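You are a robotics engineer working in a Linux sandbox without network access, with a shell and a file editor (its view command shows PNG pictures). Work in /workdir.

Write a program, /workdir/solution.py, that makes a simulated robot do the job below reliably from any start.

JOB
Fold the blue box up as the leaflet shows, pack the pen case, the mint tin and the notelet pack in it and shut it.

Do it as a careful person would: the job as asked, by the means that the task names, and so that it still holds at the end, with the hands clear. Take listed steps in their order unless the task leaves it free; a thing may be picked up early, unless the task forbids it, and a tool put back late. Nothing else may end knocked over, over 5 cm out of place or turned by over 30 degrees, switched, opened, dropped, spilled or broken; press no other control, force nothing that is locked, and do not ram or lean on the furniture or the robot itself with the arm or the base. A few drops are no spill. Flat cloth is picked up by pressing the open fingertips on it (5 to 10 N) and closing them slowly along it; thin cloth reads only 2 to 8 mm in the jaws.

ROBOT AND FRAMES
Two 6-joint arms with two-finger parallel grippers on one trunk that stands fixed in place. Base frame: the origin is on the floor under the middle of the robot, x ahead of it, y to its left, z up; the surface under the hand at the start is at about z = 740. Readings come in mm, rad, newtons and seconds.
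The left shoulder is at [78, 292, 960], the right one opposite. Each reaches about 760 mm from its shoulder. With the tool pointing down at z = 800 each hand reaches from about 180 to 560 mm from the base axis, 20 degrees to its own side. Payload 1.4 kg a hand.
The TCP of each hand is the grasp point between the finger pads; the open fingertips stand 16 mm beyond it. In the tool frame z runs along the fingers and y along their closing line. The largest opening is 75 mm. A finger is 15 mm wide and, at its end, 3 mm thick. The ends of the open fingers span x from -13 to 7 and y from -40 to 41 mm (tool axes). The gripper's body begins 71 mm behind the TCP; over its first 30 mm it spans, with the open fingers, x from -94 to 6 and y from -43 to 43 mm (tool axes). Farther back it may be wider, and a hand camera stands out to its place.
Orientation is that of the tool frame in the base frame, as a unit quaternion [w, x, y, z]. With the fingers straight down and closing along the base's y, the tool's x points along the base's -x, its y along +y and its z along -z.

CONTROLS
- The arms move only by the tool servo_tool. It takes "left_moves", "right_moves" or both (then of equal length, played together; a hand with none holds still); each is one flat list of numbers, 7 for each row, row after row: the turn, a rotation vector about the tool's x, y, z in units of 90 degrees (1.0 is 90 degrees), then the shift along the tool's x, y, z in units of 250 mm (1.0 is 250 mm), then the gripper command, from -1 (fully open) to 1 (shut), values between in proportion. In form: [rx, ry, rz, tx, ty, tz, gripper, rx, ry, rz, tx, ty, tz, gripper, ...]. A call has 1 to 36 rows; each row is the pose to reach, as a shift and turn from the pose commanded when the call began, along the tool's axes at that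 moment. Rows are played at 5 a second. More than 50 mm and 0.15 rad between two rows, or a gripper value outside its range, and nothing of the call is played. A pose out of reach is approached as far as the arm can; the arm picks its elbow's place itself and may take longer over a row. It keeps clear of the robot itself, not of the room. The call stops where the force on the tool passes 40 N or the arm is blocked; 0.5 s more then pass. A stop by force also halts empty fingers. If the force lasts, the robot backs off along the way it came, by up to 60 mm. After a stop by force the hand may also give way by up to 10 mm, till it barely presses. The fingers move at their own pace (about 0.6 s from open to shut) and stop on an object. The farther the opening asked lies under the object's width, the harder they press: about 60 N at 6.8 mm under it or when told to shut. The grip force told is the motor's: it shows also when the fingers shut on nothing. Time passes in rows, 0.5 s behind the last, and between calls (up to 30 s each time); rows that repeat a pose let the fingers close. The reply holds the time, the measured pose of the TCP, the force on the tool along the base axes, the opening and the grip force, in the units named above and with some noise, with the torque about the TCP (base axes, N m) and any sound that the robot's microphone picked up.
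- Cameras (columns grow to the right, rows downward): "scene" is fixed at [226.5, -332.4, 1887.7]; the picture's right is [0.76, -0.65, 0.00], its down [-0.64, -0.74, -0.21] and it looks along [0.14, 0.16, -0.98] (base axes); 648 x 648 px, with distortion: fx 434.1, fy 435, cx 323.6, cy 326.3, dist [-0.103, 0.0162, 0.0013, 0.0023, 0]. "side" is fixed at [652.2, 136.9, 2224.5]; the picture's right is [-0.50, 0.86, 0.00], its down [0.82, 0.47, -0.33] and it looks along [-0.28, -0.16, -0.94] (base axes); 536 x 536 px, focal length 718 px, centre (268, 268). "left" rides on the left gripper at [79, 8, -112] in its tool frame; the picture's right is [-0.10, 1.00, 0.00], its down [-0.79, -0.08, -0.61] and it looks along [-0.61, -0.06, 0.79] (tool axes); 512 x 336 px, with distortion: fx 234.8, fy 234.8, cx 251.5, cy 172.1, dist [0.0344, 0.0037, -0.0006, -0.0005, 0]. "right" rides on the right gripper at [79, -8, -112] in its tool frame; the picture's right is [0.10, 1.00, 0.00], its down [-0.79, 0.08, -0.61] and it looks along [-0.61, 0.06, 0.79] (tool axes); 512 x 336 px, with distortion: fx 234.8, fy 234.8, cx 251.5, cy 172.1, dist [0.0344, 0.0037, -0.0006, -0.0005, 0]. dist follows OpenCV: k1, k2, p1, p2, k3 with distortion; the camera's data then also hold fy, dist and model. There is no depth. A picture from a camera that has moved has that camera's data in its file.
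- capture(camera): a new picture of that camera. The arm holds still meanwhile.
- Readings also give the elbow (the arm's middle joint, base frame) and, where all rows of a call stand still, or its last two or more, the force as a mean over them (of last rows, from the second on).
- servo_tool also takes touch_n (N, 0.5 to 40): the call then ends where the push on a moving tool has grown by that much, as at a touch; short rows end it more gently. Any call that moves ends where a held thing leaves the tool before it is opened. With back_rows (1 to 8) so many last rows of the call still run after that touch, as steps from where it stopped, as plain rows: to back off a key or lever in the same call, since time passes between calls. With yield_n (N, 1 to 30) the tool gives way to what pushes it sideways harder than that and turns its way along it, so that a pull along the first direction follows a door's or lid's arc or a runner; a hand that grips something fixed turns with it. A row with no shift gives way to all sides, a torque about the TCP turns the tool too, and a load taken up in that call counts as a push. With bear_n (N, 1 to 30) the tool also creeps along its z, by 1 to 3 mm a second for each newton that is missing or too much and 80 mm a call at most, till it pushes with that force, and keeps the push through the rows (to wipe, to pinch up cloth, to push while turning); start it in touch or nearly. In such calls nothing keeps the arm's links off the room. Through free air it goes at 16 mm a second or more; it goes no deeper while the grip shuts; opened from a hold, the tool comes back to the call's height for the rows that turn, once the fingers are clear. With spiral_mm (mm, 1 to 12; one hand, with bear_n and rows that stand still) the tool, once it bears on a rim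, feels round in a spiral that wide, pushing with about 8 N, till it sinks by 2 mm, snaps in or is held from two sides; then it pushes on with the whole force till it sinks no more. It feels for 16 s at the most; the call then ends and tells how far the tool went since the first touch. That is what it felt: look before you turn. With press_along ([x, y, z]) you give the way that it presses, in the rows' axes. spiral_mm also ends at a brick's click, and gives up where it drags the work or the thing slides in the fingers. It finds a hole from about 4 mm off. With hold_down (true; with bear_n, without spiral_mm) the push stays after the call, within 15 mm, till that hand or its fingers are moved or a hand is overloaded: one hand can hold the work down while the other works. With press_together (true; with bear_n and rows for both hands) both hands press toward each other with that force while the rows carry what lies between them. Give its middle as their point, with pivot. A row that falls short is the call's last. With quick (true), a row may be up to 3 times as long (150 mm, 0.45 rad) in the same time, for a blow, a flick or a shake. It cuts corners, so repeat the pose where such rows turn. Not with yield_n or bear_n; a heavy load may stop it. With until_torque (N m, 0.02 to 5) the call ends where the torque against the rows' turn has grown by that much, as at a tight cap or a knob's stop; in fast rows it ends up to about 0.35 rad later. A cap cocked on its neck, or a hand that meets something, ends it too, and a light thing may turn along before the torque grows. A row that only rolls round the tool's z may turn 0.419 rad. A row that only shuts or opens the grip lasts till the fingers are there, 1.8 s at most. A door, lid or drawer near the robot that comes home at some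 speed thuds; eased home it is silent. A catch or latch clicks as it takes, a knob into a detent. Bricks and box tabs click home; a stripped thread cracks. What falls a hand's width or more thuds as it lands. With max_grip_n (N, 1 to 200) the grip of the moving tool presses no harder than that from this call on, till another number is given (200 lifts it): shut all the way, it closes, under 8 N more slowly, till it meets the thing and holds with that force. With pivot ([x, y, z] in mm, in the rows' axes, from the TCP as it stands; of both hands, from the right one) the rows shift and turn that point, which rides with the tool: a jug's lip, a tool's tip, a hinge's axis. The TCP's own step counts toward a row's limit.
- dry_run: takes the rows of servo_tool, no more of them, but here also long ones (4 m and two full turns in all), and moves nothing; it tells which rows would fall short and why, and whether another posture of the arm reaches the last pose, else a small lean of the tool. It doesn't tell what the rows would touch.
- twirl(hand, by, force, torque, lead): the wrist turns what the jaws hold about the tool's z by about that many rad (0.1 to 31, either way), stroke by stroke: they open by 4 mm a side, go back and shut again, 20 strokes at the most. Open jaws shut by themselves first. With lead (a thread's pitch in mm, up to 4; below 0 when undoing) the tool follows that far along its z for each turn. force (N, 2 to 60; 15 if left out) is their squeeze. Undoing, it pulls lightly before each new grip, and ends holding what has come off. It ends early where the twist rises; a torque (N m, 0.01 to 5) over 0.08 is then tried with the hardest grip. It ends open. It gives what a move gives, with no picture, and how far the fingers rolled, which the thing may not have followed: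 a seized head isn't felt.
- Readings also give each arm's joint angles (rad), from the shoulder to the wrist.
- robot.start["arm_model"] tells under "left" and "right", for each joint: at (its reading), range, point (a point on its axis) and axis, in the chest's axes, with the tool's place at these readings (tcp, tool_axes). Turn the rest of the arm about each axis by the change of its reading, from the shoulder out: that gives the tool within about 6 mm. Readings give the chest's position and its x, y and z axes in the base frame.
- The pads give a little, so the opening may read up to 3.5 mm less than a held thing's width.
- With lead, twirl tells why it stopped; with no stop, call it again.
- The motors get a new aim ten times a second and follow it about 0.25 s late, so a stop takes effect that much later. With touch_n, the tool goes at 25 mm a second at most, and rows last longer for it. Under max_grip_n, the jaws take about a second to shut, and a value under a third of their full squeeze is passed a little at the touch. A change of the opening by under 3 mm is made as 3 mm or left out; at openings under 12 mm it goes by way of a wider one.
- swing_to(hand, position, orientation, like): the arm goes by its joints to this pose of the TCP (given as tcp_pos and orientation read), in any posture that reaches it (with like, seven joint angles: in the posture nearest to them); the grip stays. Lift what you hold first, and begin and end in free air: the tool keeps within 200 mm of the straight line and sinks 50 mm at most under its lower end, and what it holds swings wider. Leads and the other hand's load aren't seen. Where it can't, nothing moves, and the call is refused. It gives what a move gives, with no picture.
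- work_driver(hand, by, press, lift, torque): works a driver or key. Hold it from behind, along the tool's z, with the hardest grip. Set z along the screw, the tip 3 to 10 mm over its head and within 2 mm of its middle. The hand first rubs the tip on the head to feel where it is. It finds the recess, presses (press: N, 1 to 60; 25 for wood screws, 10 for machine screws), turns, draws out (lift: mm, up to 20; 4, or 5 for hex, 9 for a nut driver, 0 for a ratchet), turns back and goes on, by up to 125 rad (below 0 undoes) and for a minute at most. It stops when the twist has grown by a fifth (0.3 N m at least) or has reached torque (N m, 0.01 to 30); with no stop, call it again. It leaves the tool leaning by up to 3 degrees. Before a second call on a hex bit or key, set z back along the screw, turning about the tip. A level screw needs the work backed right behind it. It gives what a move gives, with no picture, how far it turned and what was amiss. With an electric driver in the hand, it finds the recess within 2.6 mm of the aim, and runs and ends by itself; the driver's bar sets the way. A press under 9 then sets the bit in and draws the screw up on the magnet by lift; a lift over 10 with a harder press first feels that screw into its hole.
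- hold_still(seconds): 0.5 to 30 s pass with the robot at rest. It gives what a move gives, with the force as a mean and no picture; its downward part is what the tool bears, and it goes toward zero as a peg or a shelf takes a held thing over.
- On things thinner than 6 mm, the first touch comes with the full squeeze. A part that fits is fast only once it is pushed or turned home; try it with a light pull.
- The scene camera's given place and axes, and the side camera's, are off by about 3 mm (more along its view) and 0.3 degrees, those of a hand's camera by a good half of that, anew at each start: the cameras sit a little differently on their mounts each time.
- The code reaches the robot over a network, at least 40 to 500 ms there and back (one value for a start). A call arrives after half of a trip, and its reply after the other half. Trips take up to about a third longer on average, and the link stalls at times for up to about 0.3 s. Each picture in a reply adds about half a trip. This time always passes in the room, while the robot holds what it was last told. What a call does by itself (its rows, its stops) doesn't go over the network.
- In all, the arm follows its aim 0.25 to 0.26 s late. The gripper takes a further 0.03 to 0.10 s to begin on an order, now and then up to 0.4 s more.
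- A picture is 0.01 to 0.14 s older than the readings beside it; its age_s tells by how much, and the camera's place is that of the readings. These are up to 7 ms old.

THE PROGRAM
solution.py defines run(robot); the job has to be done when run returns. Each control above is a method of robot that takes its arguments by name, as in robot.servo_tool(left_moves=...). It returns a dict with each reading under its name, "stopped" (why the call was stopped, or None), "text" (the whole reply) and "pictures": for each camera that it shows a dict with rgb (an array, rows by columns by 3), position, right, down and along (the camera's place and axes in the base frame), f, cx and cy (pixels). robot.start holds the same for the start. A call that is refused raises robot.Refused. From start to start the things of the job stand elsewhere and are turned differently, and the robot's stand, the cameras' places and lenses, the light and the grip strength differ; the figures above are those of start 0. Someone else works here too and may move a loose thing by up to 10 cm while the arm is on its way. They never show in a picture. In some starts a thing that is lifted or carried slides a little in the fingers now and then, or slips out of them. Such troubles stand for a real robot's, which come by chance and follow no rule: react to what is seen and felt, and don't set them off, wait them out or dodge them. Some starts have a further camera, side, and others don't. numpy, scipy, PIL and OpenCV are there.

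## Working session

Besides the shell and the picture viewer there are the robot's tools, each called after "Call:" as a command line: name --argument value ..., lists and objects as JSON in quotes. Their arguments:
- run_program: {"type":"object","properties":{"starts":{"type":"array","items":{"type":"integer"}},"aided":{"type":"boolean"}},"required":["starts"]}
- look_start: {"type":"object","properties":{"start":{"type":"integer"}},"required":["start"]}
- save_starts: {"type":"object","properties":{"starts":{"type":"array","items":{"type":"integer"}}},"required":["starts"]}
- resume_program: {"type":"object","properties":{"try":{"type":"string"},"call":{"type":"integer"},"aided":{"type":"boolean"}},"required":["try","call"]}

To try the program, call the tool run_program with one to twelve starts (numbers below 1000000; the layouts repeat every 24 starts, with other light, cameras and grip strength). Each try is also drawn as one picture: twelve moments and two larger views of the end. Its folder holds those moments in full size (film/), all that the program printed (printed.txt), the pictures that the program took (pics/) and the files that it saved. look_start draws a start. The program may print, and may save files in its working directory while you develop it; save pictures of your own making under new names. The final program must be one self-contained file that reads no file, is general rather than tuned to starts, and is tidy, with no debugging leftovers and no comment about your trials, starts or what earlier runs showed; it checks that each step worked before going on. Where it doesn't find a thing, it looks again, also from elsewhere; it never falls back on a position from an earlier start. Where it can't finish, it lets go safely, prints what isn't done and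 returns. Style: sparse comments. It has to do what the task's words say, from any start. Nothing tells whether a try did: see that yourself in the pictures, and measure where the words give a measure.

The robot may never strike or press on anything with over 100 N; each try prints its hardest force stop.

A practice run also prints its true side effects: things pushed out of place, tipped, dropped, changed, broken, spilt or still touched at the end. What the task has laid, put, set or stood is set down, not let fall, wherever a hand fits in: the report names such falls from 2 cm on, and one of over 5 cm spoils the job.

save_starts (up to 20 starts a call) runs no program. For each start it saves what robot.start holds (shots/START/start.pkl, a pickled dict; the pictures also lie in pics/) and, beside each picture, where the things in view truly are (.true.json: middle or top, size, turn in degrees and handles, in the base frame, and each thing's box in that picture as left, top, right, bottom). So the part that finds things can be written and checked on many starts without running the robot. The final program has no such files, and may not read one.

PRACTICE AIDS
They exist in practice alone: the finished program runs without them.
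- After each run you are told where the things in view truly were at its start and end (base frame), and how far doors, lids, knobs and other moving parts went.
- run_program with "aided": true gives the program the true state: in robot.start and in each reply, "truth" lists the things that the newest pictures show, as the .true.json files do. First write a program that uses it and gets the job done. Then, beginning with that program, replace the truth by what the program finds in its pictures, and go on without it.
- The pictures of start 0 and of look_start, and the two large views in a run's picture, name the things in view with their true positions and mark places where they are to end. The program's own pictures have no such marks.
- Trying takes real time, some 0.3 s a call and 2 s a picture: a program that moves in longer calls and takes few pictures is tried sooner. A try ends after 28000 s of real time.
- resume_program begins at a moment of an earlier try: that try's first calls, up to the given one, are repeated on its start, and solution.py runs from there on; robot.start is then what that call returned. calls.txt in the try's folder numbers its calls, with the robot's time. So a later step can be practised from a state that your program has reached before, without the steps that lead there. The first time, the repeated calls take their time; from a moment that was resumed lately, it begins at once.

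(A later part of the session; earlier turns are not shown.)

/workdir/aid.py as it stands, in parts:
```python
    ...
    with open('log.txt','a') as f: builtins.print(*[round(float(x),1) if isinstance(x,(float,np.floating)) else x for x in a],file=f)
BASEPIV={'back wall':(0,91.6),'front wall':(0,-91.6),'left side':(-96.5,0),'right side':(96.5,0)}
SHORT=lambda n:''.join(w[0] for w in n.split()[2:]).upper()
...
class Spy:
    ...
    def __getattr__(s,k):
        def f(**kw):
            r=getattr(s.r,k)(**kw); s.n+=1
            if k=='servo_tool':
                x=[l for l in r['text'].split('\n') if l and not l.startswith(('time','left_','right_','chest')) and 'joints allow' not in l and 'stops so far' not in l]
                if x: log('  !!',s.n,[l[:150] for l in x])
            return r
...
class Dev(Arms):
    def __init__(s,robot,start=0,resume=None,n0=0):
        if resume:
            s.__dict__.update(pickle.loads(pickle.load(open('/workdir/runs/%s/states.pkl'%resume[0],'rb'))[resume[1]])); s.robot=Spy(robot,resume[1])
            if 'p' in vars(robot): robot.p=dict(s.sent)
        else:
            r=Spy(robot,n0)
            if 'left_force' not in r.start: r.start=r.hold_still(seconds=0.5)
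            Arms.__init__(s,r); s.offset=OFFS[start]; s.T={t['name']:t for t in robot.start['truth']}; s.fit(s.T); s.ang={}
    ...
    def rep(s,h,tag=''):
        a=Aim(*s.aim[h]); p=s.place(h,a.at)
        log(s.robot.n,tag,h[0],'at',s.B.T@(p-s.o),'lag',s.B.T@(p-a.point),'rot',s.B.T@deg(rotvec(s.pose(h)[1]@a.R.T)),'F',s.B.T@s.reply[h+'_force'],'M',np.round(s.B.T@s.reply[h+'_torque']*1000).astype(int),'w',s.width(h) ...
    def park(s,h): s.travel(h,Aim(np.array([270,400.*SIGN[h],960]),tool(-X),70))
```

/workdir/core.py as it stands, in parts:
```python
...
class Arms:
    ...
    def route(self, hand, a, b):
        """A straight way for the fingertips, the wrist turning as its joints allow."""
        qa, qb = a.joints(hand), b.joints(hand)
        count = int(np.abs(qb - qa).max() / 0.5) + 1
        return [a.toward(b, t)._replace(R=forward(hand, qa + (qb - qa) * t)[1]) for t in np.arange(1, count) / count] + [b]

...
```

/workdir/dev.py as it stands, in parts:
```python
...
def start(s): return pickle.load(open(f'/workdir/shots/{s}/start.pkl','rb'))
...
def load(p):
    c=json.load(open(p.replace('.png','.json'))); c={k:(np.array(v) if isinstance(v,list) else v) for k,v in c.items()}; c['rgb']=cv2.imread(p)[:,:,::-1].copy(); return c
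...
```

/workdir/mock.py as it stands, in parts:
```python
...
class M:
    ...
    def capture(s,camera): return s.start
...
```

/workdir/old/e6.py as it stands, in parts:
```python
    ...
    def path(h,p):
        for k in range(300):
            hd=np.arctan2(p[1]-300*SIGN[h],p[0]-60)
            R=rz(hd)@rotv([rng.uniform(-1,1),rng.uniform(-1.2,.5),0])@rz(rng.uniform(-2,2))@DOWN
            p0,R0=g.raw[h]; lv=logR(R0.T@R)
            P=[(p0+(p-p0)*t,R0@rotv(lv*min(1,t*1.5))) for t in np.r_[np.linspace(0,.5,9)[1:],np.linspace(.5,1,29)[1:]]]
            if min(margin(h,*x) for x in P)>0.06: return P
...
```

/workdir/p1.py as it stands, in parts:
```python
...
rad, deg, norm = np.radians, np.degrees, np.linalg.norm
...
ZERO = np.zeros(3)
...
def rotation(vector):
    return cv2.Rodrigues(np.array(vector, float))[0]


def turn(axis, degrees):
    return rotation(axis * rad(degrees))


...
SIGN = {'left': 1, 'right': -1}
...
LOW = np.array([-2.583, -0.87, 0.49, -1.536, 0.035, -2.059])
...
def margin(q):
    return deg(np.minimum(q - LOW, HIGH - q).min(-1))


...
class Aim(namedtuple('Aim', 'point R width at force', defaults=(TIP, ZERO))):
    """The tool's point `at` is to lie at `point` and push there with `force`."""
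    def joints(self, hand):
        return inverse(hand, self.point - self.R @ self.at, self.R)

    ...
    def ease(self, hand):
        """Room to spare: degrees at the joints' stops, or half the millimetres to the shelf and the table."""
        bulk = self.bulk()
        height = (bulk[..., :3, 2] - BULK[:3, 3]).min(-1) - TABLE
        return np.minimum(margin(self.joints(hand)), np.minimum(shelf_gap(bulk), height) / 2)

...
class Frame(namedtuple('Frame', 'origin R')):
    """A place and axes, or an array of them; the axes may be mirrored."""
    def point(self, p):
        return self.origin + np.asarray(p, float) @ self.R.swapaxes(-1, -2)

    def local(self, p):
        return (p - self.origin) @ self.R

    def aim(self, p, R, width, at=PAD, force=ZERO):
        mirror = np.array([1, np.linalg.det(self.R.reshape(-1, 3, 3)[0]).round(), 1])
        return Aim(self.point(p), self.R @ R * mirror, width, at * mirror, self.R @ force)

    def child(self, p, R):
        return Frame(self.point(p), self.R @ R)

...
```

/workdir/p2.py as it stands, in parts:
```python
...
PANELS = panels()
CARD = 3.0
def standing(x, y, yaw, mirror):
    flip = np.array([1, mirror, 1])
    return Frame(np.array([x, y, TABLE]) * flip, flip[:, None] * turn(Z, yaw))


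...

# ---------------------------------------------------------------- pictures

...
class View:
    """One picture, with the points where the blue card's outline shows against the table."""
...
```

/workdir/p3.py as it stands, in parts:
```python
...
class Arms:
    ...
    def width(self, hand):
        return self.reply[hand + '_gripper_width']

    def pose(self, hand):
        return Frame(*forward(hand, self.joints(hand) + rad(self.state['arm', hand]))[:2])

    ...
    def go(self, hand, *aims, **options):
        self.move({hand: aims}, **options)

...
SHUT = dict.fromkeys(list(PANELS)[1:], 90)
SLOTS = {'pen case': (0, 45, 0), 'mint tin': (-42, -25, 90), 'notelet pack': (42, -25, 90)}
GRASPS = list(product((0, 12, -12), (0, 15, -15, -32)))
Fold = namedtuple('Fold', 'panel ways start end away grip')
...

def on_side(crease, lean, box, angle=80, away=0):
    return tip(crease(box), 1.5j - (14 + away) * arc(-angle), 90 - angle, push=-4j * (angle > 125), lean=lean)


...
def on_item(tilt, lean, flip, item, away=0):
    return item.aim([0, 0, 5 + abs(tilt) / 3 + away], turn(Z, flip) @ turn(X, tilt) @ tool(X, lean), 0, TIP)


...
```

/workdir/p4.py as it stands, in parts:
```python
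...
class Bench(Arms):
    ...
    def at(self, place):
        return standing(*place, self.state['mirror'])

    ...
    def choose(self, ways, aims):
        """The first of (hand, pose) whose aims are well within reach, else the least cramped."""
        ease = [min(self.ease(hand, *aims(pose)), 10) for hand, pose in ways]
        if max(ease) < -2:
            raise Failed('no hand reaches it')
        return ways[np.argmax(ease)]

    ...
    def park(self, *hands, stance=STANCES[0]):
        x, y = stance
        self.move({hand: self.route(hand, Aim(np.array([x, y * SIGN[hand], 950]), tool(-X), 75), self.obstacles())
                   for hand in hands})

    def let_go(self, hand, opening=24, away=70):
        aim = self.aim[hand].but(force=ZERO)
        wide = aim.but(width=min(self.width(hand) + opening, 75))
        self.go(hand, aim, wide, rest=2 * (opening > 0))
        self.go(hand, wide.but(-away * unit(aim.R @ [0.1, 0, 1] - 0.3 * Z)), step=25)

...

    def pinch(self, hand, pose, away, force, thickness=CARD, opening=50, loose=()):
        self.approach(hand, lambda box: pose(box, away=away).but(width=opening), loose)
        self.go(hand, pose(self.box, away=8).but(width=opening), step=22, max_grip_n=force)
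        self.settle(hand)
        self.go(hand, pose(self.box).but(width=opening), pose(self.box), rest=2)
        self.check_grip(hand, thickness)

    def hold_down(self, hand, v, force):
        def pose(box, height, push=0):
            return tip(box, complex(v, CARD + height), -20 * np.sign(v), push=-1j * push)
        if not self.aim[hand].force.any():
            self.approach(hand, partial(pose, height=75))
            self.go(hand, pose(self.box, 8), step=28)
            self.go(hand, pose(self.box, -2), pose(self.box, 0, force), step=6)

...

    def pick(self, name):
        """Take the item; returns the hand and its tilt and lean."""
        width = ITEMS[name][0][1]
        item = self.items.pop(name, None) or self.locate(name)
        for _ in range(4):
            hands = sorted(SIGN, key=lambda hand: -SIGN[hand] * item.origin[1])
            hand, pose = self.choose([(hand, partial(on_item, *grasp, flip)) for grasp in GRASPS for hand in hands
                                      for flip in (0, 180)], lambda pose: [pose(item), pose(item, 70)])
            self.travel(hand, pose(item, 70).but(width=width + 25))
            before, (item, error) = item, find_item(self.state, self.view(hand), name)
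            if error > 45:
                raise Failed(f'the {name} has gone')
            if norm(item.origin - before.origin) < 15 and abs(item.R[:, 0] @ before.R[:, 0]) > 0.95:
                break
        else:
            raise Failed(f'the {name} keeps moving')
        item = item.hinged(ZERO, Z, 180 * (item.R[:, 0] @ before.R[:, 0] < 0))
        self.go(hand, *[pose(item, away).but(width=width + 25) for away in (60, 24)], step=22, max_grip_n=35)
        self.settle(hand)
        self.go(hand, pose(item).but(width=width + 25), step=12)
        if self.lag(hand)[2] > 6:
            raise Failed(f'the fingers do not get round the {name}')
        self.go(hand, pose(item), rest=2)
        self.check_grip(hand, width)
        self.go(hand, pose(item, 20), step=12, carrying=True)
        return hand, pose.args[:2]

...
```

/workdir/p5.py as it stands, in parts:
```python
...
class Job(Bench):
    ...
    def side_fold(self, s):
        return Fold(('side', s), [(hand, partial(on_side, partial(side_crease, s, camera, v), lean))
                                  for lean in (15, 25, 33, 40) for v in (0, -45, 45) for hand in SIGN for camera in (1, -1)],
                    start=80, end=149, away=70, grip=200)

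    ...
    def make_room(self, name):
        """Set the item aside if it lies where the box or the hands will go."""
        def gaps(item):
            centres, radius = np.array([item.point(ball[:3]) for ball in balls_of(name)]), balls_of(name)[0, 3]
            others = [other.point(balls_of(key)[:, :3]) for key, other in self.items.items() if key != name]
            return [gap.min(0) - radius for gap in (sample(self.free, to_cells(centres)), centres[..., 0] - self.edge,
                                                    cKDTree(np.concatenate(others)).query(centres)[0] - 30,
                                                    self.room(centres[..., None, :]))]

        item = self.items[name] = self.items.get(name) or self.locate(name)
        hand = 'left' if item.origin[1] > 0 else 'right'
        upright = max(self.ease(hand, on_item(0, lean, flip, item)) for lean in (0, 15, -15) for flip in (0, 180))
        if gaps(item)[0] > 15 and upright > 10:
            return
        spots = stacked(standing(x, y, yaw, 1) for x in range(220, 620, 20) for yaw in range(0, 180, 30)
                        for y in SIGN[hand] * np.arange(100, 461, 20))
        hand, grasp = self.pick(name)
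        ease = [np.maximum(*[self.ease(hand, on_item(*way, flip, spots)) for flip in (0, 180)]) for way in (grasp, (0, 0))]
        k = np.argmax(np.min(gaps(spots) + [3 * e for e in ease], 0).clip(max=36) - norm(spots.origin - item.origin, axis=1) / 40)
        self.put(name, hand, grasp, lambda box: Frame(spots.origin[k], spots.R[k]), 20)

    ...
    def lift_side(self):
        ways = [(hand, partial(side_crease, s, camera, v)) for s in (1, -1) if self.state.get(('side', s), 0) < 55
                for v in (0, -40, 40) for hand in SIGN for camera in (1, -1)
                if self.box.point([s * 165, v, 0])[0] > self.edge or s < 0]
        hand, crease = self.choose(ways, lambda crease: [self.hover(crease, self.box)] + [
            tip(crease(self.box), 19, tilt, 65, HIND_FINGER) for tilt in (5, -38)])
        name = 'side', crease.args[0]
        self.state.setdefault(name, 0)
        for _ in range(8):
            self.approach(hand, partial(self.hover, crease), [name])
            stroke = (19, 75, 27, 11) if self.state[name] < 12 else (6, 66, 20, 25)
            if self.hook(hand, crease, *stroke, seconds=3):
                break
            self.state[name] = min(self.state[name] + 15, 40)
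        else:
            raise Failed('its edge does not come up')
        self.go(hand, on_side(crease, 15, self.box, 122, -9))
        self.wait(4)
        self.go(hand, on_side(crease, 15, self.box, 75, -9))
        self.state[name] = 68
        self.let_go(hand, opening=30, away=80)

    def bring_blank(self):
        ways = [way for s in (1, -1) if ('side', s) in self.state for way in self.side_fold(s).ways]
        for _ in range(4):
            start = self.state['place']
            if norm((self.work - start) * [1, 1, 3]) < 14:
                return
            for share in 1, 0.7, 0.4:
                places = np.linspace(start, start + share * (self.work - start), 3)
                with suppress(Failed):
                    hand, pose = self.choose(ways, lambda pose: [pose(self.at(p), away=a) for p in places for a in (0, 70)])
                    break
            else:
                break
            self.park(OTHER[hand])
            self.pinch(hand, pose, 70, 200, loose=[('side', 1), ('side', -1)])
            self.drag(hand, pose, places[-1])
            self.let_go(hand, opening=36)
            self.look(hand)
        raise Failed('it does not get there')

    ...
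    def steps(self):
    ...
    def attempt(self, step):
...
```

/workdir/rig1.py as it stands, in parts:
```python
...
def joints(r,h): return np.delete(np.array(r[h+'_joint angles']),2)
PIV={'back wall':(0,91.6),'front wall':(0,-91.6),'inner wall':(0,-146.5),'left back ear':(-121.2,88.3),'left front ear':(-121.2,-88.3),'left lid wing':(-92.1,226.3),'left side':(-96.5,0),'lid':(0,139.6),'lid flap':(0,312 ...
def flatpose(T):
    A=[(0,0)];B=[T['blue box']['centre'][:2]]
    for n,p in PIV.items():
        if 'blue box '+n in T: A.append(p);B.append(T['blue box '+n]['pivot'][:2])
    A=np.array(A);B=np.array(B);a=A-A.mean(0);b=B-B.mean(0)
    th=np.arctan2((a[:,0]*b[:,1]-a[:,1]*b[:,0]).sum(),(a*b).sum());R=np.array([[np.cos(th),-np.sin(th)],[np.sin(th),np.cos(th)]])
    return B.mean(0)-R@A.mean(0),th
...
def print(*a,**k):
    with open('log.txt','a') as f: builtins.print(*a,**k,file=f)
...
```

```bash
        self.approach(hand, lambda box: tip(box, -170 + 70j, 25, 75, FORE_FINGER), ['front', 'top', 'inner'])
        self.go(hand, *[self.push_front(*row) for row in (
            (20, 56, 30, 75), (42, 42, 30, 75, 2), (62, 40, 30, 75, 3), (90, 36.5, 35, 75, 5))], step=12, max_grip_n=200)
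        self.go(hand, *[roll(*row) for row in (
            (38, 66, 75, 4), (38, 66, 42, 4), (38, 56, 42, 5 - 2j), (38, 40, 38, 5 - 5j), (38, 22, 35, 4 - 8j),
            (36, 0, 30, 4 - 8j), (24, 0, 30, 4 - 8j), (14, 0, 28, 3 - 8j), (5, 0, 28, 2 - 10j))], step=5, swing=5, rest=1)
        self.go(hand, roll(5, 0, 12, -10j).but(width=0), rest=3)
        self.check_grip(hand, 9)
        self.go(hand, roll(6, 0, 10, -3j).but(width=0), tip(self.box, -88.2 + 8j, width=30), rest=2)
        self.go(hand, on_front(self.box, 70).but(width=30), step=20)
        self.state.update(front=90, top=78, inner=102)

    def lock_front(self):
        def press(camera, box, height, force=0):
            return box.aim([0, -88 - 0.15 * force * camera, height], tool(camera * Y), 0, TIP, -force * Z)

        self.release(self.back)
        self.park(self.back)
        hand, pose = self.choose([(self.front, partial(press, camera)) for camera in (-1, 1)], lambda pose: [pose(self.box, 51)])
        self.approach(hand, partial(pose, height=90))
        self.go(hand, pose(self.box, 58), step=15)
        self.settle(hand)
        self.go(hand, pose(self.box, 53), pose(self.box, 51, 8), pose(self.box, 51, 16), pose(self.box, 51, 24), step=4)
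        if abs(self.lag(hand)[2] + 4) > 7:
            raise Failed('the wall does not stand')
        self.release(hand)
        self.state.update(top=88, inner=92)
        if not self.clicks:
            raise Failed('the tabs do not click')

    def raise_back(self):
        """Tip the tray to get a finger under the lid, and hold the back wall up with it."""
        hand = self.back
        self.hold_tray()
        self.drag(self.front, on_front, self.work + [0, 30, 0])
        self.look(self.front)
        box = self.box
        self.travel(hand, tip(box, 405 + 150j, -50, 75, HIND_FINGER))
        self.go(self.front, on_front(box.hinged(-93 * Y, X, 15)), swing=3, carrying=True)
        self.go(hand, tip(box, 405 + 66j, -50, 75, HIND_FINGER), under_lid(box, 18, 0, 170, -50, 75), step=25)
        self.go(self.front, on_front(box).but(force=-4 * Z), swing=3)
        self.go(hand, *[under_lid(box, back, lid, 165, tilt, 75) for back, lid, tilt in (
            (35, 5, -50), (60, 10, -45), (80, 10, -40), (90, 24, -28))], step=25)
        self.wait(8)
        self.state.update(back=42, lid=5)
        self.go(hand, *[under_lid(box, back, 0, place, -42, 75) for back, place in (
            (92, 165), (70, 165), (48, 165), (34, 170), (34, 245))], step=25)
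        self.travel(hand, tip(box, 340 + 210j, -25, 50))
        self.look(hand, ['back', 'lid'])
        if self.state['back'] < 25:
            raise Failed('the lid stays flat')

    def bring_tray(self, goal):
        self.hold_tray()
        if norm((goal - self.state['place']) * [1, 1, 3]) > 14:
            self.drag(self.front, on_front, goal)
            self.hold_tray()

    def fold_wing(self, s):
        self.bring_tray(self.turned)
        self.crease(self.wing_fold(s, self.state), ['back'])

    def fold_flap(self):
        self.travel(self.back, tip(self.at(self.work), 340 + 210j, -25, 50))
        self.bring_tray(self.work)
        self.crease(self.flap_fold(self.state), ['back'])
        self.park(self.back)
        self.release(self.front)

    def pack(self, name):
        u, v, yaw = SLOTS[name]
        self.park(*SIGN)
        self.put(name, *self.pick(name), lambda box: box.child([u, v, CARD], turn(Z, yaw) * [1, self.state['mirror'], 1]), 68)

    def shut(self):
        """Tip the lid over; with a finger behind the box, bend the flap in and lower the lid."""
        def stop(place, tilt, width):
            return tip(self.box, place, tilt, width, FORE_FINGER, 1)

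        def behind(place, force=0):
            return tip(self.box, place, -45, push=-force, x=-20)

        front, back = self.front, self.back
        self.travel(back, tip(self.box, 340 + 210j, -25))
        self.hold_tray()
        self.look(back, ['back'])
        self.go(back, *[under_lid(self.box, *row) for row in (
            (30, 7, 225, -35), (10, 4, 205, -45), (12, 4, 165, -58), (38, 7, 157, -58), (60, 10, 150, -55),
            (80, 12, 140, -50, 0, 1), (90, 15, 130, -45, 0, 2), (90, 32, 120, -45, 0, 2))], step=22)
        self.go(front, stop(-93 + 22j, 0, 18), stop(-93 + 22j, 0, 18), stop(-93 + 40j, 10, 20), stop(-93 + 42j, 50, 20), step=10)
        self.go(back, under_lid(self.box, 90, 45, 116, -40, 0, 2), under_lid(self.box, 90, 60, 113, -40, 0, 2), step=12)
        self.state.update(back=90, lid=59)
        if self.lag(back)[2] > 9:
            raise Failed('a wing catches on a side')
        self.go(front, stop(-135 + 50j, 50, 30), stop(-150 + 120j, 40, 70), step=18)
        self.look(front, ['lid'])
        self.go(front, astride(self.box, 52, 50, 25, 36), astride(self.box, 66, 60, 25, 32, -2j), step=15)
        self.go(back, under_lid(self.box, 90, 45, 110, -40), behind(125 + 110j), behind(115 + 30j), behind(96 + 30j, 1), step=20)
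        self.move({front: [astride(self.box, 68, 108, 25, 27, 4)], back: [behind(95 + 30j, 3)]}, step=5, swing=4, rest=2)
        self.go(front, astride(self.box, 82, 105, 25, 27, 4 - 3j), step=5)
        self.move({front: [astride(self.box, 83, 60, 25, 10, -4j)], back: [behind(95 + 30j, 1)]}, step=5, swing=4)
        self.go(front, astride(self.box, 90, 0, 15, -10, -12j), step=5)
        self.wait(8)
        self.state.update(SHUT)
        self.release(front)
        self.go(back, behind(130 + 80j))
        self.look(front, ['lid'])
        if self.state['lid'] < 85:
            raise Failed('the lid stands open')

    def steps(self):
        return [('find the box', self.survey), ('find the things', self.plan),
                *[(f'set the {name} aside', partial(self.make_room, name)) for name in ITEMS],
                ('lift a side', self.lift_side), ('bring the blank within reach', self.bring_blank),
                ('lift the other side', self.lift_side),
                *[('fold a side up', partial(self.fold_side, s)) for s in (1, -1)],
                *[('fold an ear in', partial(self.fold_ear, s, e)) for e in (1, -1) for s in (1, -1)],
                ('lift the front wall', self.lift_front), ('fold the front wall up', self.raise_front),
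                ('fold the inner wall down', self.roll_front), ('lock the front wall', self.lock_front),
                ('fold the back wall up', self.raise_back),
                *[('fold a wing in', partial(self.fold_wing, s)) for s in (1, -1)], ('fold the flap in', self.fold_flap),
                *[(f'pack the {name}', partial(self.pack, name)) for name in ITEMS], ('shut the lid', self.shut)]

    def attempt(self, step):
        for _ in range(3):
            try:
                return step()
            except Failed:
                self.withdraw()
                self.find_box()
        step()


def run(robot):
    job = Job(robot)
    steps = job.steps()
    for k, (what, step) in enumerate(steps):
        try:
            job.attempt(step)
        except Failed as trouble:
            job.withdraw()
            print(f'Could not {what}: {trouble}. Not done:', ', '.join(name for name, _ in steps[k:]))
            return
    job.park(*SIGN)
E
cat >> p3.py <<'E'


def stages(fold, box, pose):
    return ([pose(box, angle, fold.away) for angle in (fold.start, 85)]
            + [pose(box, angle) for angle in np.linspace(fold.start, fold.end, 5)])
E
sed -i 's/^from functools import partial/from contextlib import suppress\nfrom functools import partial/' p1.py; tail -12 p1.py; python3 -c "
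import dev,json
T=dev.truth(0)
for k in ('blue box','blue box lid','pen case','box leaflet'): print(T.get(k))"
```

```text
        return Frame(self.point(p), self.R @ R)

    def hinged(self, pivot, axis, degrees):
        T = turn(axis, degrees)
        return self.child(pivot - T @ pivot, T)


HOME = Frame(ZERO, np.eye(3))


def stacked(frames):
    return Frame(*map(np.array, zip(*frames)))
{'name': 'blue box', 'centre': [401.0, -12.0, 741.0], 'size': [193.0, 183.0, 3.0], 'yaw': 161.0, 'tilt': 0, 'foot_top_z': [740.0, 743.0], 'box': [38, 5, 208, 169]}
{'name': 'blue box lid', 'centre': [329.0, -226.0, 741.0], 'moves': 'turns', 'axis': [-0.95, 0.32, 0.0], 'pivot': [356.0, -144.0, 741.0], 'now': 0.0, 'shut_open': [90.0, 0.0], 'box': [-27, -9, 41, 144]}
{'name': 'pen case', 'centre': [265.0, -463.0, 750.0], 'size': [140.0, 40.0, 20.0], 'yaw': 86.0, 'tilt': 0, 'foot_top_z': [740.0, 760.0]}
None
```

```bash
cd /workdir && cat > dv.py <<'E'

import pickle, builtins, os, glob, traceback, time, sys
np.set_printoptions(precision=1,suppress=True,linewidth=200)
def log(*a):
    with open('log.txt','a') as f: builtins.print(*[round(float(x),1) if isinstance(x,(float,np.floating)) else x for x in a],file=f)
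BASEPIV={'back wall':(0,91.6),'front wall':(0,-91.6),'left side':(-96.5,0),'right side':(96.5,0)}
def short(k): return k if isinstance(k,str) else k[0][0]+''.join('+' if v>0 else '-' for v in k[1:])
class Spy:
    def __init__(s,robot,n=0): s.r=robot; s.n=n; s.start=robot.start; s.Refused=robot.Refused; s.T={}; s.t=0
    def __getattr__(s,k):
        def f(**kw):
            r=getattr(s.r,k)(**kw); s.n+=1; s.t=r.get('time',s.t)
            if k=='capture': s.T.update({t['name']:t for t in r.get('truth',[])})
            else: s.T={}
            if k!='capture':
                x=[l for l in r['text'].split('\n') if l and not l.startswith(('time','left_','right_','chest')) and 'joints allow' not in l and 'stops so far' not in l and 'held still' not in l]
                if x: log('  !!',s.n,[l[:150] for l in x])
            return r
        return f
class Dev(Job):
    trace=False; shown={}; tb=None
    def truth(s):
        T=s.robot.T; m=s.state['mirror']; out={}
        if 'blue box' in T:
            A=[(0,0)];B=[T['blue box']['centre'][:2]]
            for n,p in BASEPIV.items():
                if 'blue box '+n in T: A.append(p);B.append(T['blue box '+n]['pivot'][:2])
            A=np.array(A);B=np.array(B);a=A-A.mean(0);b=B-B.mean(0); y=rad(T['blue box']['yaw'])
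            th=np.arctan2((a[:,0]*b[:,1]-a[:,1]*b[:,0]).sum()+3300*np.sin(y),(a*b).sum()+3300*np.cos(y)); o=B.mean(0)-rotation(th*Z)[:2,:2]@A.mean(0)
            out['place']=np.array([o[0],o[1]*m,(deg(th) if m>0 else 180-deg(th))%360]); out['tilt']=T['blue box'].get('tilt',0); s.tb=s.at(out['place'])
        N={'front':'front wall','top':'wall top','inner':'inner wall','back':'back wall','lid':'lid','flap':'lid flap'}
        for k in(1,-1):
            w='right' if k*m>0 else 'left'; N['side',k]=w+' side'; N['wing',k]=w+' lid wing'; N['ear',k,1]=w+' back ear'; N['ear',k,-1]=w+' front ear'
        out.update({k:T['blue box '+n]['now'] for k,n in N.items() if 'blue box '+n in T})
        return out
    def report(s,tag,est=True):
        t=s.truth(); w=[]
        if t:
            for k,v in t.items():
                if k=='place': continue
                e=s.state.get(k,0); bad=est and k!='tilt' and abs(e-v)>4
                if abs(v-s.shown.get(k,0))>1.9 or bad: w.append('%s=%.0f'%(short(k),v)+('(%.0f)'%e if bad else '')); s.shown[k]=v
            log('  ',tag,s.robot.n,t.get('place'),*(['err',s.state['place']-t['place']] if est and 'place' in t else []),*w)
        else:
            for k in PANELS:
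                if abs(s.state.get(k,0)-s.shown.get(k,0))>1.9: s.shown[k]=s.state[k]; w.append('%s~%.0f'%(short(k),s.state[k]))
            log('  ',tag,s.robot.n,s.state['place'],*w)
    def agreement(s,*a):
        s.ag=Job.agreement(s,*a); return s.ag
    def view(s,c):
        p=s.robot.capture(camera=c)['pictures'][c]; j=s.joints(c) if c in SIGN else None
        v=View(c,p,j); v.n=s.robot.n; v.rec=(v.n,c,{**p,'rgb':cv2.imencode('.png',p['rgb'])[1]},j); return v
    def believe(s,views,spread,**g):
        with open('looks.pkl','ab') as f: pickle.dump((s.robot.n,{**s.state,**g},spread,[v.rec for v in views],s.truth()),f)
        ok=Job.believe(s,views,spread,**g); s.report('look %.2f'%s.ag); return ok
    def rep(s,h,tag=''):
        a=s.aim[h]; b=s.tb or s.box; P=s.pose(h)
        log('  ',s.robot.n,tag,h[0],'at',b.local(P.point(a.at)),'lag',s.lag(h)@b.R,'F',np.round(s.reply[h+'_force']@b.R).astype(int),'w',s.width(h),int(s.reply[h+'_gripper_force']))
    def peek(s):
        if AIDED:
            for c in ('side' if 'side' in s.robot.start['pictures'] else 'scene',)+tuple(h for h in SIGN if s.aim[h].point[2]<930): s.robot.capture(camera=c)
            s.report('    true',False)
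    def move(s,paths,**k):
        fr=[f.name for f in traceback.extract_stack()][-3:-1]; who=fr[0] if fr[1]=='go' else fr[1]
        if s.trace and who not in('travel','park','approach','let_go','hold_down','pinch'):
            n=max(map(len,paths.values()))
            for i in range(n):
                Job.move(s,{h:[p[min(i,len(p)-1)]] for h,p in paths.items()},**{**k,'rest':k.get('rest',0)*(i==n-1)})
                for h in paths: s.rep(h,who)
                s.peek()
        else:
            Job.move(s,paths,**k)
            if who not in('travel','park','approach','let_go'):
                for h in paths: s.rep(h,who)
    def wait(s,seconds):
        Job.wait(s,seconds); s.peek()
    def withdraw(s):
        e=sys.exc_info()[1]
        if e: log('FAILED',s.robot.n,e,[f.name for f in traceback.extract_tb(e.__traceback__)][1:]); s.peek()
        Job.withdraw(s)
_find=find_item
def find_item(state,view,name,level=0):
    it,e=_find(state,view,name,level); t=JOB.robot.T.get(name)
    log('   item',JOB.robot.n,name,view.camera,level,it and it.origin[:2],it and deg(np.arctan2(it.R[1,0],it.R[0,0]))%180,'e',e,*(['true',t['centre'],t['yaw']%180,t['tilt']] if t else []))
    return it,e
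class Mock(Dev):
    def believe(s,views,spread,**g):
        if g:
            import dev; o,th=dev.flatpose(s.robot.r.T); s.state['place']=np.array([*o,deg(th)%360])
        return True
    def view(s,c):
        if c not in s.cache: s.cache[c]=Dev.view(s,c)
        return s.cache[c]
    def check_grip(s,*a): pass
    def rep(s,*a): pass
    def peek(s): pass
    def lag(s,h): return ZERO
    def hook(s,*a,**k): Job.hook(s,*a,**k); s.clicks=1; return True
    def locate(s,name): t=s.robot.r.T[name]; s.last=standing(*t['centre'][:2],t['yaw'],1); return s.last
    def pick(s,name): s.last=s.items[name]; return Job.pick(s,name)
    def put(s,name,hand,grasp,spot,away): s.last=spot(s.box); log('  put',name,hand,grasp,s.last.origin[:2]); Job.put(s,name,hand,grasp,spot,away)
    def choose(s,ways,aims):
        h,p=Job.choose(s,ways,aims); e=s.ease(h,*aims(p))
        if e<6: log('  tight',s.step,e,h,[getattr(a,'args',a) for a in p.args if not isinstance(a,dict)])
        return h,p
    def play(s,rows,o):
        m=min((s.ease(h,a),margin(a.joints(h)),h) for r in rows for h,a in r.items())
        if m[0]<1: log('  LOW',s.step,[f.name for f in traceback.extract_stack()][-6:-3],*m)
        Job.play(s,rows,o)
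def run(robot):
    global JOB,AIDED,find_item
    mock=hasattr(robot,'mock') and robot.mock is True; AIDED='truth' in robot.start; first=0; states={}
    if mock:
        j=Mock(Spy(robot)); j.cache={}; find_item=lambda *a:(j.last,0); log('=========',robot.layout)
    elif RESUME:
        first=RESUME[1]; n,d=pickle.load(open('/workdir/runs/%s/states.pkl'%RESUME[0],'rb'))[first]
        j=Dev.__new__(Dev); j.__dict__.update(pickle.loads(d)); j.robot=Spy(robot,n); j.robot.start={**robot.start,'pictures':j.cams}; AIDED=j.aided
        j.aim={h:Aim(*a) for h,a in j.aim.items()}; j.items={k:Frame(*v) for k,v in j.items.items()}; j.leaflet=Frame(*j.leaflet)
    else: j=Dev(Spy(robot)); j.cams=list(robot.start['pictures']); j.aided=AIDED
    JOB=j; t0=time.time()
    try:
        for k,(what,step) in list(enumerate(j.steps()))[first:None if mock else STOP]:
            j.step=k; j.trace=k in TRACE and not mock
            if not mock:
                d={a:b for a,b in j.__dict__.items() if a not in('robot','tb')}; d['reply']={a:b for a,b in j.reply.items() if a!='pictures'}
                d.update(aim={h:tuple(a) for h,a in j.aim.items()},items={a:tuple(b) for a,b in j.items.items()},leaflet=tuple(j.leaflet))
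                states[k]=j.robot.n,pickle.dumps(d); pickle.dump(states,open('states.pkl','wb'))
                log('STEP',k,what,'call',j.robot.n,'t',int(j.robot.t),'real',int(time.time()-t0))
            step() if mock or k>=NORETRY else j.attempt(step)
            if k==0 and not mock: log('  calib',*[j.state['arm',h] for h in SIGN])
            if k==1: log('  plan',j.work,j.turned,'edge',j.edge,'leaflet',j.leaflet.origin[:2],j.leaflet_width)
        else: log('END ok','t',int(j.robot.t),'real',int(time.time()-t0))
        j.peek()
        if STOP is None: j.park(*SIGN); j.shown={}; j.peek()
    except Failed as e: log('GAVE UP',j.step,j.robot.n,e,[f.name for f in traceback.extract_tb(e.__traceback__)][1:]); j.peek()
    except Exception: log('CRASH',j.step,traceback.format_exc()[-700:])
E
cat > mk.sh <<'E'
#!/bin/bash
# usage: mk.sh 'STOP=10;TRACE=(15,)'
cd /workdir; cat p1.py p2.py p3.py p4.py p5.py > lib.py; (cat lib.py; echo; echo "STOP=None;RESUME=None;TRACE=();NORETRY=99"; echo "$1"; cat dv.py) > solution.py
E
chmod +x mk.sh; ./mk.sh; time python3 mock.py 0 9; cat /tmp/mock/log.txt
```

```text
mock ok 0 calls 60 time 141
mock ok 9 calls 71 time 160
========= 0
  plan [380  10 176] [440 110 150] edge 157.5 leaflet [645.4 -43.7] 246.7
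  put notelet pack left (0, 0) [460. 320.]
GAVE UP 7 63 a pose is out of reach ['lift_side', 'go', 'move', 'move']
========= 9
  plan [380  10 176] [440 110 150] edge 257.5 leaflet [694.2 -64.9] 244.3
  put mint tin left (0, 0) [480. 400.]
  put notelet pack left (0, 0) [340. 420.]
  tight 5 4.7 right [1, -1, -40]
GAVE UP 7 74 a pose is out of reach ['lift_side', 'go', 'move', 'move']
real	0m11.439s
user	0m11.256s
sys	0m0.222s
```

```bash
cd /workdir && cat > /tmp/d1.py <<'E'
import sys; sys.path.insert(0,'/workdir')
from lib import *
np.set_printoptions(precision=0,suppress=True,linewidth=200)
for pl in ([380,10,176],[400,10,180]):
  box=standing(*pl,1); print(pl)
  for s in(1,-1):
    for hand in SIGN:
        for cam in(1,-1):
            c=partial(side_crease,s,cam,0)
            A=[tip(c(box),19+70j,0,75,-1),tip(c(box),19,5,65,-1),tip(c(box),19,-38,65,-1),on_side(c,15,box,122,-9)]+[on_side(c,l,box,149) for l in(15,25,33,40)]
            print(s,hand,cam,np.array([a.ease(hand) for a in A]),deg(A[2].joints(hand)),deg(A[5].joints(hand)))
E
python3 /tmp/d1.py
```

```text
[380, 10, 176]
1 left 1 [-24. -26.  -5.  -4. -39. -42. -44. -46.] [ 42.  67.  60.  93.  81. 119.] [ 41.  98.  14. 130.  83. 108.]
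1 left -1 [ 29.  16.  17.  26. -30. -17.  -5.   3.] [ 40.  58.  74.  71.  56. -56.] [ 33.  88.  33. 105.  42. -68.]
1 right 1 [ 27.  17.  23.  31. -24.  -4.   9.   5.] [ 42.  59.  73.  65.  53. -44.] [ 34.  82.  42.  92.  36. -57.]
1 right -1 [-35. -37.  -9. -12. -38. -41. -44. -46.] [ 44.  70.  53.  95.  75. 127.] [ 41.  98.  14. 129.  75. 112.]
-1 left 1 [-14. -14. -11. -12.  -9. -23. -40. -57.] [ 44.  46.  98.  15. 126. 129.] [ 53.  53. 105.   1. 150. 141.]
-1 left -1 [ 9.  3. 40. 36. 19. 14.  9.  5.] [ 42.  43. 109. -11. 100. -60.] [ 44.  51. 130. -62. 101. -70.]
-1 right 1 [10.  7. 40. 36. 19. 14.  9.  5.] [ 45.  45. 104.  -7. 106. -52.] [ 49.  52. 125. -57. 111. -64.]
-1 right -1 [-14. -14. -23. -23. -24. -43. -61. -49.] [ 46.  50.  90.  27. 128. 141.] [ 55.  60.  88.  28. 152. 161.]
[400, 10, 180]
1 left 1 [-26. -28.  -9.  -6. -39. -42. -44. -46.] [ 40.  71.  51.  97.  79. 121.] [ 39.  98.  14. 130.  81. 109.]
1 left -1 [ 36.  27.  16.  24. -29. -25.  -6.   4.] [ 39.  61.  68.  72.  55. -53.] [ 31.  97.  14. 113.  40. -66.]
1 right 1 [ 36.  27.  14.  23. -28. -24.  -8.   5.] [ 40.  64.  62.  74.  54. -51.] [ 33.  97.  14. 112.  39. -64.]
1 right -1 [-28. -30. -14.  -8. -39. -42. -44. -46.] [ 42.  76.  40. 102.  78. 123.] [ 40.  98.  14. 130.  80. 110.]
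-1 left 1 [-14. -14. -13. -14. -11. -27. -44. -61.] [ 42.  49.  93.  19. 126. 131.] [ 51.  56.  98.   8. 151. 145.]
-1 left -1 [-14. -14.  40.  36.  19.  14.   9.   5.] [ 41.  45. 104.  -8. 101. -58.] [ 43.  52. 126. -59. 103. -69.]
-1 right 1 [-14. -14.  40.  36.  19.  14.   9.   5.] [ 43.  47. 100.  -6. 102. -57.] [ 45.  53. 122. -56. 105. -68.]
-1 right -1 [-14. -14. -16. -16. -14. -30. -48. -60.] [ 44.  52.  87.  23. 127. 134.] [ 53.  59.  91.  15. 151. 148.]
```

```bash
cd /workdir && python3 - <<'E'
s=open('p5.py').read()
s=s.replace("self.go(hand, on_side(crease, 15, self.box, 75, -9))","self.go(hand, on_side(crease, 15, self.box, 92, -9))")
s=s.replace("self.let_go(hand, opening=30, away=80)","self.let_go(hand, opening=44, away=80)")
s=s.replace("start=80, end=149","start=90, end=149")
s=s.replace("self.let_go(hand, opening=36)","self.let_go(hand, opening=44)")
s=s.replace("for v in (0, -40, 40) for hand in SIGN","for v in (0, -30, 30, -60, 60) for hand in SIGN")
open('p5.py','w').write(s)
s=open('p3.py').read()
s=s.replace("box, angle=80, away=0","box, angle=90, away=0")
open('p3.py','w').write(s)
s=open('p4.py').read()
s=s.replace("thickness=CARD, opening=50","thickness=CARD, opening=56")
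open('p4.py','w').write(s)
E
./mk.sh; time python3 mock.py 0 9; cat /tmp/mock/log.txt
```

```text
mock ok 0 calls 282 time 668
mock ok 9 calls 254 time 591
========= 0
  plan [380  10 176] [440 110 150] edge 157.5 leaflet [645.4 -43.7] 246.7
  put notelet pack left (0, 0) [460. 320.]
  put pen case right (0, 15) [376.9 -34.9]
  put mint tin left (0, -15) [423.6  32. ]
  tight 23 5.5 left [0, -15, 0]
  put notelet pack left (0, 0) [339.8  37.9]
END ok t 665 real 8
========= 9
  plan [380  10 176] [440 110 150] edge 257.5 leaflet [694.2 -64.9] 244.3
  put mint tin left (0, 0) [480. 400.]
  put notelet pack left (0, 0) [340. 420.]
  tight 5 5.3 right [1, -1, -60]
  put pen case right (0, 0) [376.9  34.9]
  put mint tin left (0, 0) [423.6 -32. ]
GAVE UP 23 257 no hand reaches it ['pack', 'put', 'put', 'choose', 'choose']
real	0m16.571s
user	0m16.544s
sys	0m0.187s
```

```bash
cd /workdir && python3 - <<'E'
s=open('p3.py').read()
s=s.replace("SLOTS = {'pen case': (0, 45, 0), 'mint tin': (-42, -25, 90), 'notelet pack': (42, -25, 90)}","SLOTS = {'pen case': (0, 42, 0), 'mint tin': (-42, -28, 90), 'notelet pack': (42, -28, 90)}")
s=s.replace("GRASPS = list(product((0, 12, -12), (0, 15, -15, -32)))","GRASPS = list(product((0, 12, -12), (0, 15, -15, 28, -32)))")
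open('p3.py','w').write(s)
s=open('p4.py').read()
s=s.replace('''    def pick(self, name):
        """Take the item; returns the hand and its tilt and lean."""
''','''    def grasp_ease(self, hand, grasp, item):
        return np.maximum(*[self.ease(hand, on_item(*grasp, flip, item), on_item(*grasp, flip, item, 70)) for flip in (0, 180)])

    def pick(self, name, goal=None):
        """Take the item in a way that also suits its goal; returns the hand and its tilt and lean."""
''')
s=s.replace('''            hand, pose = self.choose([(hand, partial(on_item, *grasp, flip)) for grasp in GRASPS for hand in hands
                                      for flip in (0, 180)], lambda pose: [pose(item), pose(item, 70)])
''','''            ways = [(hand, partial(on_item, *grasp, flip)) for grasp in GRASPS for hand in hands for flip in (0, 180)
                    if goal is None or self.grasp_ease(hand, grasp, goal) > 6]
            hand, pose = self.choose(ways, lambda pose: [pose(item), pose(item, 70)])
''')
s=s.replace("if max(ease) < -2:","if max(ease, default=-9) < -2:")
open('p4.py','w').write(s)
s=open('p5.py').read()
s=s.replace('''        upright = max(self.ease(hand, on_item(0, lean, flip, item)) for lean in (0, 15, -15) for flip in (0, 180))
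        if gaps(item)[0] > 15 and upright > 10:
''','''        if gaps(item)[0] > 15 and self.grasp_ease(hand, (0, 15), item) > 8:
''')
s=s.replace('''        ease = [np.maximum(*[self.ease(hand, on_item(*way, flip, spots)) for flip in (0, 180)]) for way in (grasp, (0, 0))]
        k = np.argmax(np.min(gaps(spots) + [3 * e for e in ease], 0).clip(max=36)''','''        ease = [3 * self.grasp_ease(hand, way, spots) for way in (grasp, (0, 15))]
        k = np.argmax(np.min(gaps(spots) + ease, 0).clip(max=36)''')
s=s.replace('''        u, v, yaw = SLOTS[name]
        self.park(*SIGN)
        self.put(name, *self.pick(name), lambda box: box.child([u, v, CARD], turn(Z, yaw) * [1, self.state['mirror'], 1]), 68)
''','''        def slot(box):
            u, v, yaw = SLOTS[name]
            return box.child([u, 3 + v * self.state['mirror'], CARD], turn(Z, yaw) * [1, self.state['mirror'], 1])

        self.park(*SIGN)
        self.put(name, *self.pick(name, slot(self.box)), slot, 68)
''')
open('p5.py','w').write(s)
s=open('dv.py').read()
s=s.replace("def pick(s,name): s.last=s.items[name]; return Job.pick(s,name)","def pick(s,name,*a): s.last=s.items[name]; return Job.pick(s,name,*a)")
open('dv.py','w').write(s)
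E
./mk.sh; time python3 mock.py all >/dev/null; grep -v "END ok\|put .*\[[34][0-9.]* *-\?[0-9][0-9]\.[0-9 ]*\]" /tmp/mock/log.txt | tr '\n' ' ' | sed 's/=========/\n/g; s/  */ /g; s/leaflet/L/g; s/notelet pack/N/g; s/mint tin/M/g; s/pen case/P/g; s/ left//g; s/ right//g'
```

```text
 0 plan [380 10 176] [440 110 150] edge 157.5 L [645.4 -43.7] 246.7 put M (0, -15) [260. 320.] put N (0, 0) [460. 320.] 
 1 LOW 0 ['survey', 'find_box', 'park'] -0.8 4.5 plan [380 10 176] [440 110 150] edge 220.0 L [663.7 -89.6] 244.7 put M (12, 0) [580. 300.] 
 2 plan [380 10 176] [440 110 150] edge 172.5 L [629.8 25.8] 230.3 put P (0, 0) [ 340. -420.] tight 3 4.4 [-12, 0, 180] put M (-12, 0) [260. 400.] 
 3 plan [380 10 176] [440 110 150] edge 210.0 L [709.9 -1.1] 250.5 put M (0, 15) [580. 240.] 
 4 plan [380 10 176] [440 110 150] edge 217.5 L [682.5 -12.5] 277.5 put N (0, 0) [460. 320.] GAVE UP 22 234 a pose is out of reach ['pack', 'put', 'put', 'travel', 'go', 'move', 'move'] 
 5 plan [380 10 176] [440 110 150] edge 267.5 L [717.3 -13.5] 250.0 put P (0, 0) [ 460. -400.] GAVE UP 5 32 no hand reaches it ['lift_side', 'choose', 'choose'] 
 6 plan [380 10 176] [440 110 150] edge 157.5 L [594.2 -87.9] 247.0 put M (0, -15) [260. 320.] 
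 7 plan [380 10 176] [440 110 150] edge 165.0 L [633.7 1.2] 245.1 put P (0, 0) [ 540. -460.] put N (0, 0) [420. 320.] 
 8 plan [370 10 184] [380 100 158] edge 165.0 L [549.1 -30.3] 233.5 put M (0, 0) [520. 300.] LOW 3 ['put', 'travel', 'go'] -9.2 30.9 put N (0, 0) [340. 320.] GAVE UP 22 245 a pose is out of reach ['pack', 'put', 'put', 'travel', 'go', 'move', 'move'] 
 9 plan [380 10 176] [440 110 150] edge 257.5 L [694.2 -64.9] 244.3 put M (0, 0) [480. 400.] put N (0, 0) [340. 420.] tight 5 5.3 [1, -1, -60] GAVE UP 23 257 a pose is out of reach ['pack', 'put', 'put', 'travel', 'go', 'move', 'move'] 
 10 plan [380 10 176] [430 110 150] edge 182.5 L [ 579.8 -122.9] 262.2 put P (0, 0) [ 320. -460.] put N (-12, -32) [280. 420.] 
 11 plan [380 10 176] [440 110 150] edge 207.5 L [713.3 -34.2] 246.1 put M (0, -15) [280. 340.] put N (0, 0) [560. 280.] 
 12 plan [410 10 172] [440 110 150] edge 310.0 L [830. 164.6] 249.3 put P (0, 0) [ 520. -380.] GAVE UP 3 32 no hand reaches it ['make_room', 'pick', 'pick', 'choose', 'choose'] 
 13 plan [380 10 176] [440 110 150] edge 220.0 L [ 636.2 -244.6] 245.5 put M (0, 0) [480. 320.] put N (0, 0) [360. 340.] 
 14 plan [380 10 176] [440 110 150] edge 212.5 L [666. 36.] 249.0 tight 3 -0.5 [-12, -32, 0] LOW 3 ['pick', 'pick', 'go'] -0.5 14.4 LOW 3 ['pick', 'pick', 'go'] -0.5 14.4 put M (-12, -32) [560. 360.] 
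 15 plan [410 10 172] [440 110 150] edge 315.0 L [807.6 154.8] 248.5 put P (0, 0) [ 540. -360.] GAVE UP 3 32 no hand reaches it ['make_room', 'pick', 'pick', 'choose', 'choose'] 
 16 plan [380 10 176] [440 110 150] edge 267.5 L [717.9 -64.1] 240.5 put M (0, 0) [560. 240.] tight 5 3.0 [1, 1, -30] 
 17 plan [380 10 176] [440 110 150] edge 212.5 L [701.4 167.9] 253.9 put P (0, 0) [ 540. -340.] GAVE UP 22 234 a pose is out of reach ['pack', 'put', 'put', 'travel', 'go', 'move', 'move'] 
 18 plan [380 10 176] [440 110 150] edge 177.5 L [627.2 -44.9] 250.9 put M (0, 0) [540. 380.] put N (0, 0) [440. 320.] 
 19 plan [380 10 176] [430 110 150] edge 177.5 L [ 561.4 -103. ] 237.0 put M (0, 0) [400. 320.] put N (0, -32) [260. 340.] 
 20 plan [360 10 176] [440 110 150] edge 190.0 L [ 566.7 -280.6] 238.4 put P (0, 0) [ 340. -460.] put M (0, 0) [400. 320.] 
 21 plan [380 10 176] [440 110 150] edge 212.5 L [ 629.7 -138.8] 249.1 put M (12, 0) [580. 300.] LOW 22 ['put', 'travel', 'go'] -4.5 -4.5 
 22 plan [380 10 176] [430 110 154] edge 170.0 L [561.9 -14.2] 254.3 put P (0, 0) [ 340. -420.] 
 23 plan [380 10 176] [440 110 150] edge 207.5 L [ 648.1 -111. ] 265.5 put M (0, 0) [540. 280.] put N (0, 0) [300. 340.] 
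real	2m59.865s
user	2m59.226s
sys	0m0.849s
```

```bash
cd /workdir && ./mk.sh 'STOP=15'
```

```text
(no output)
```

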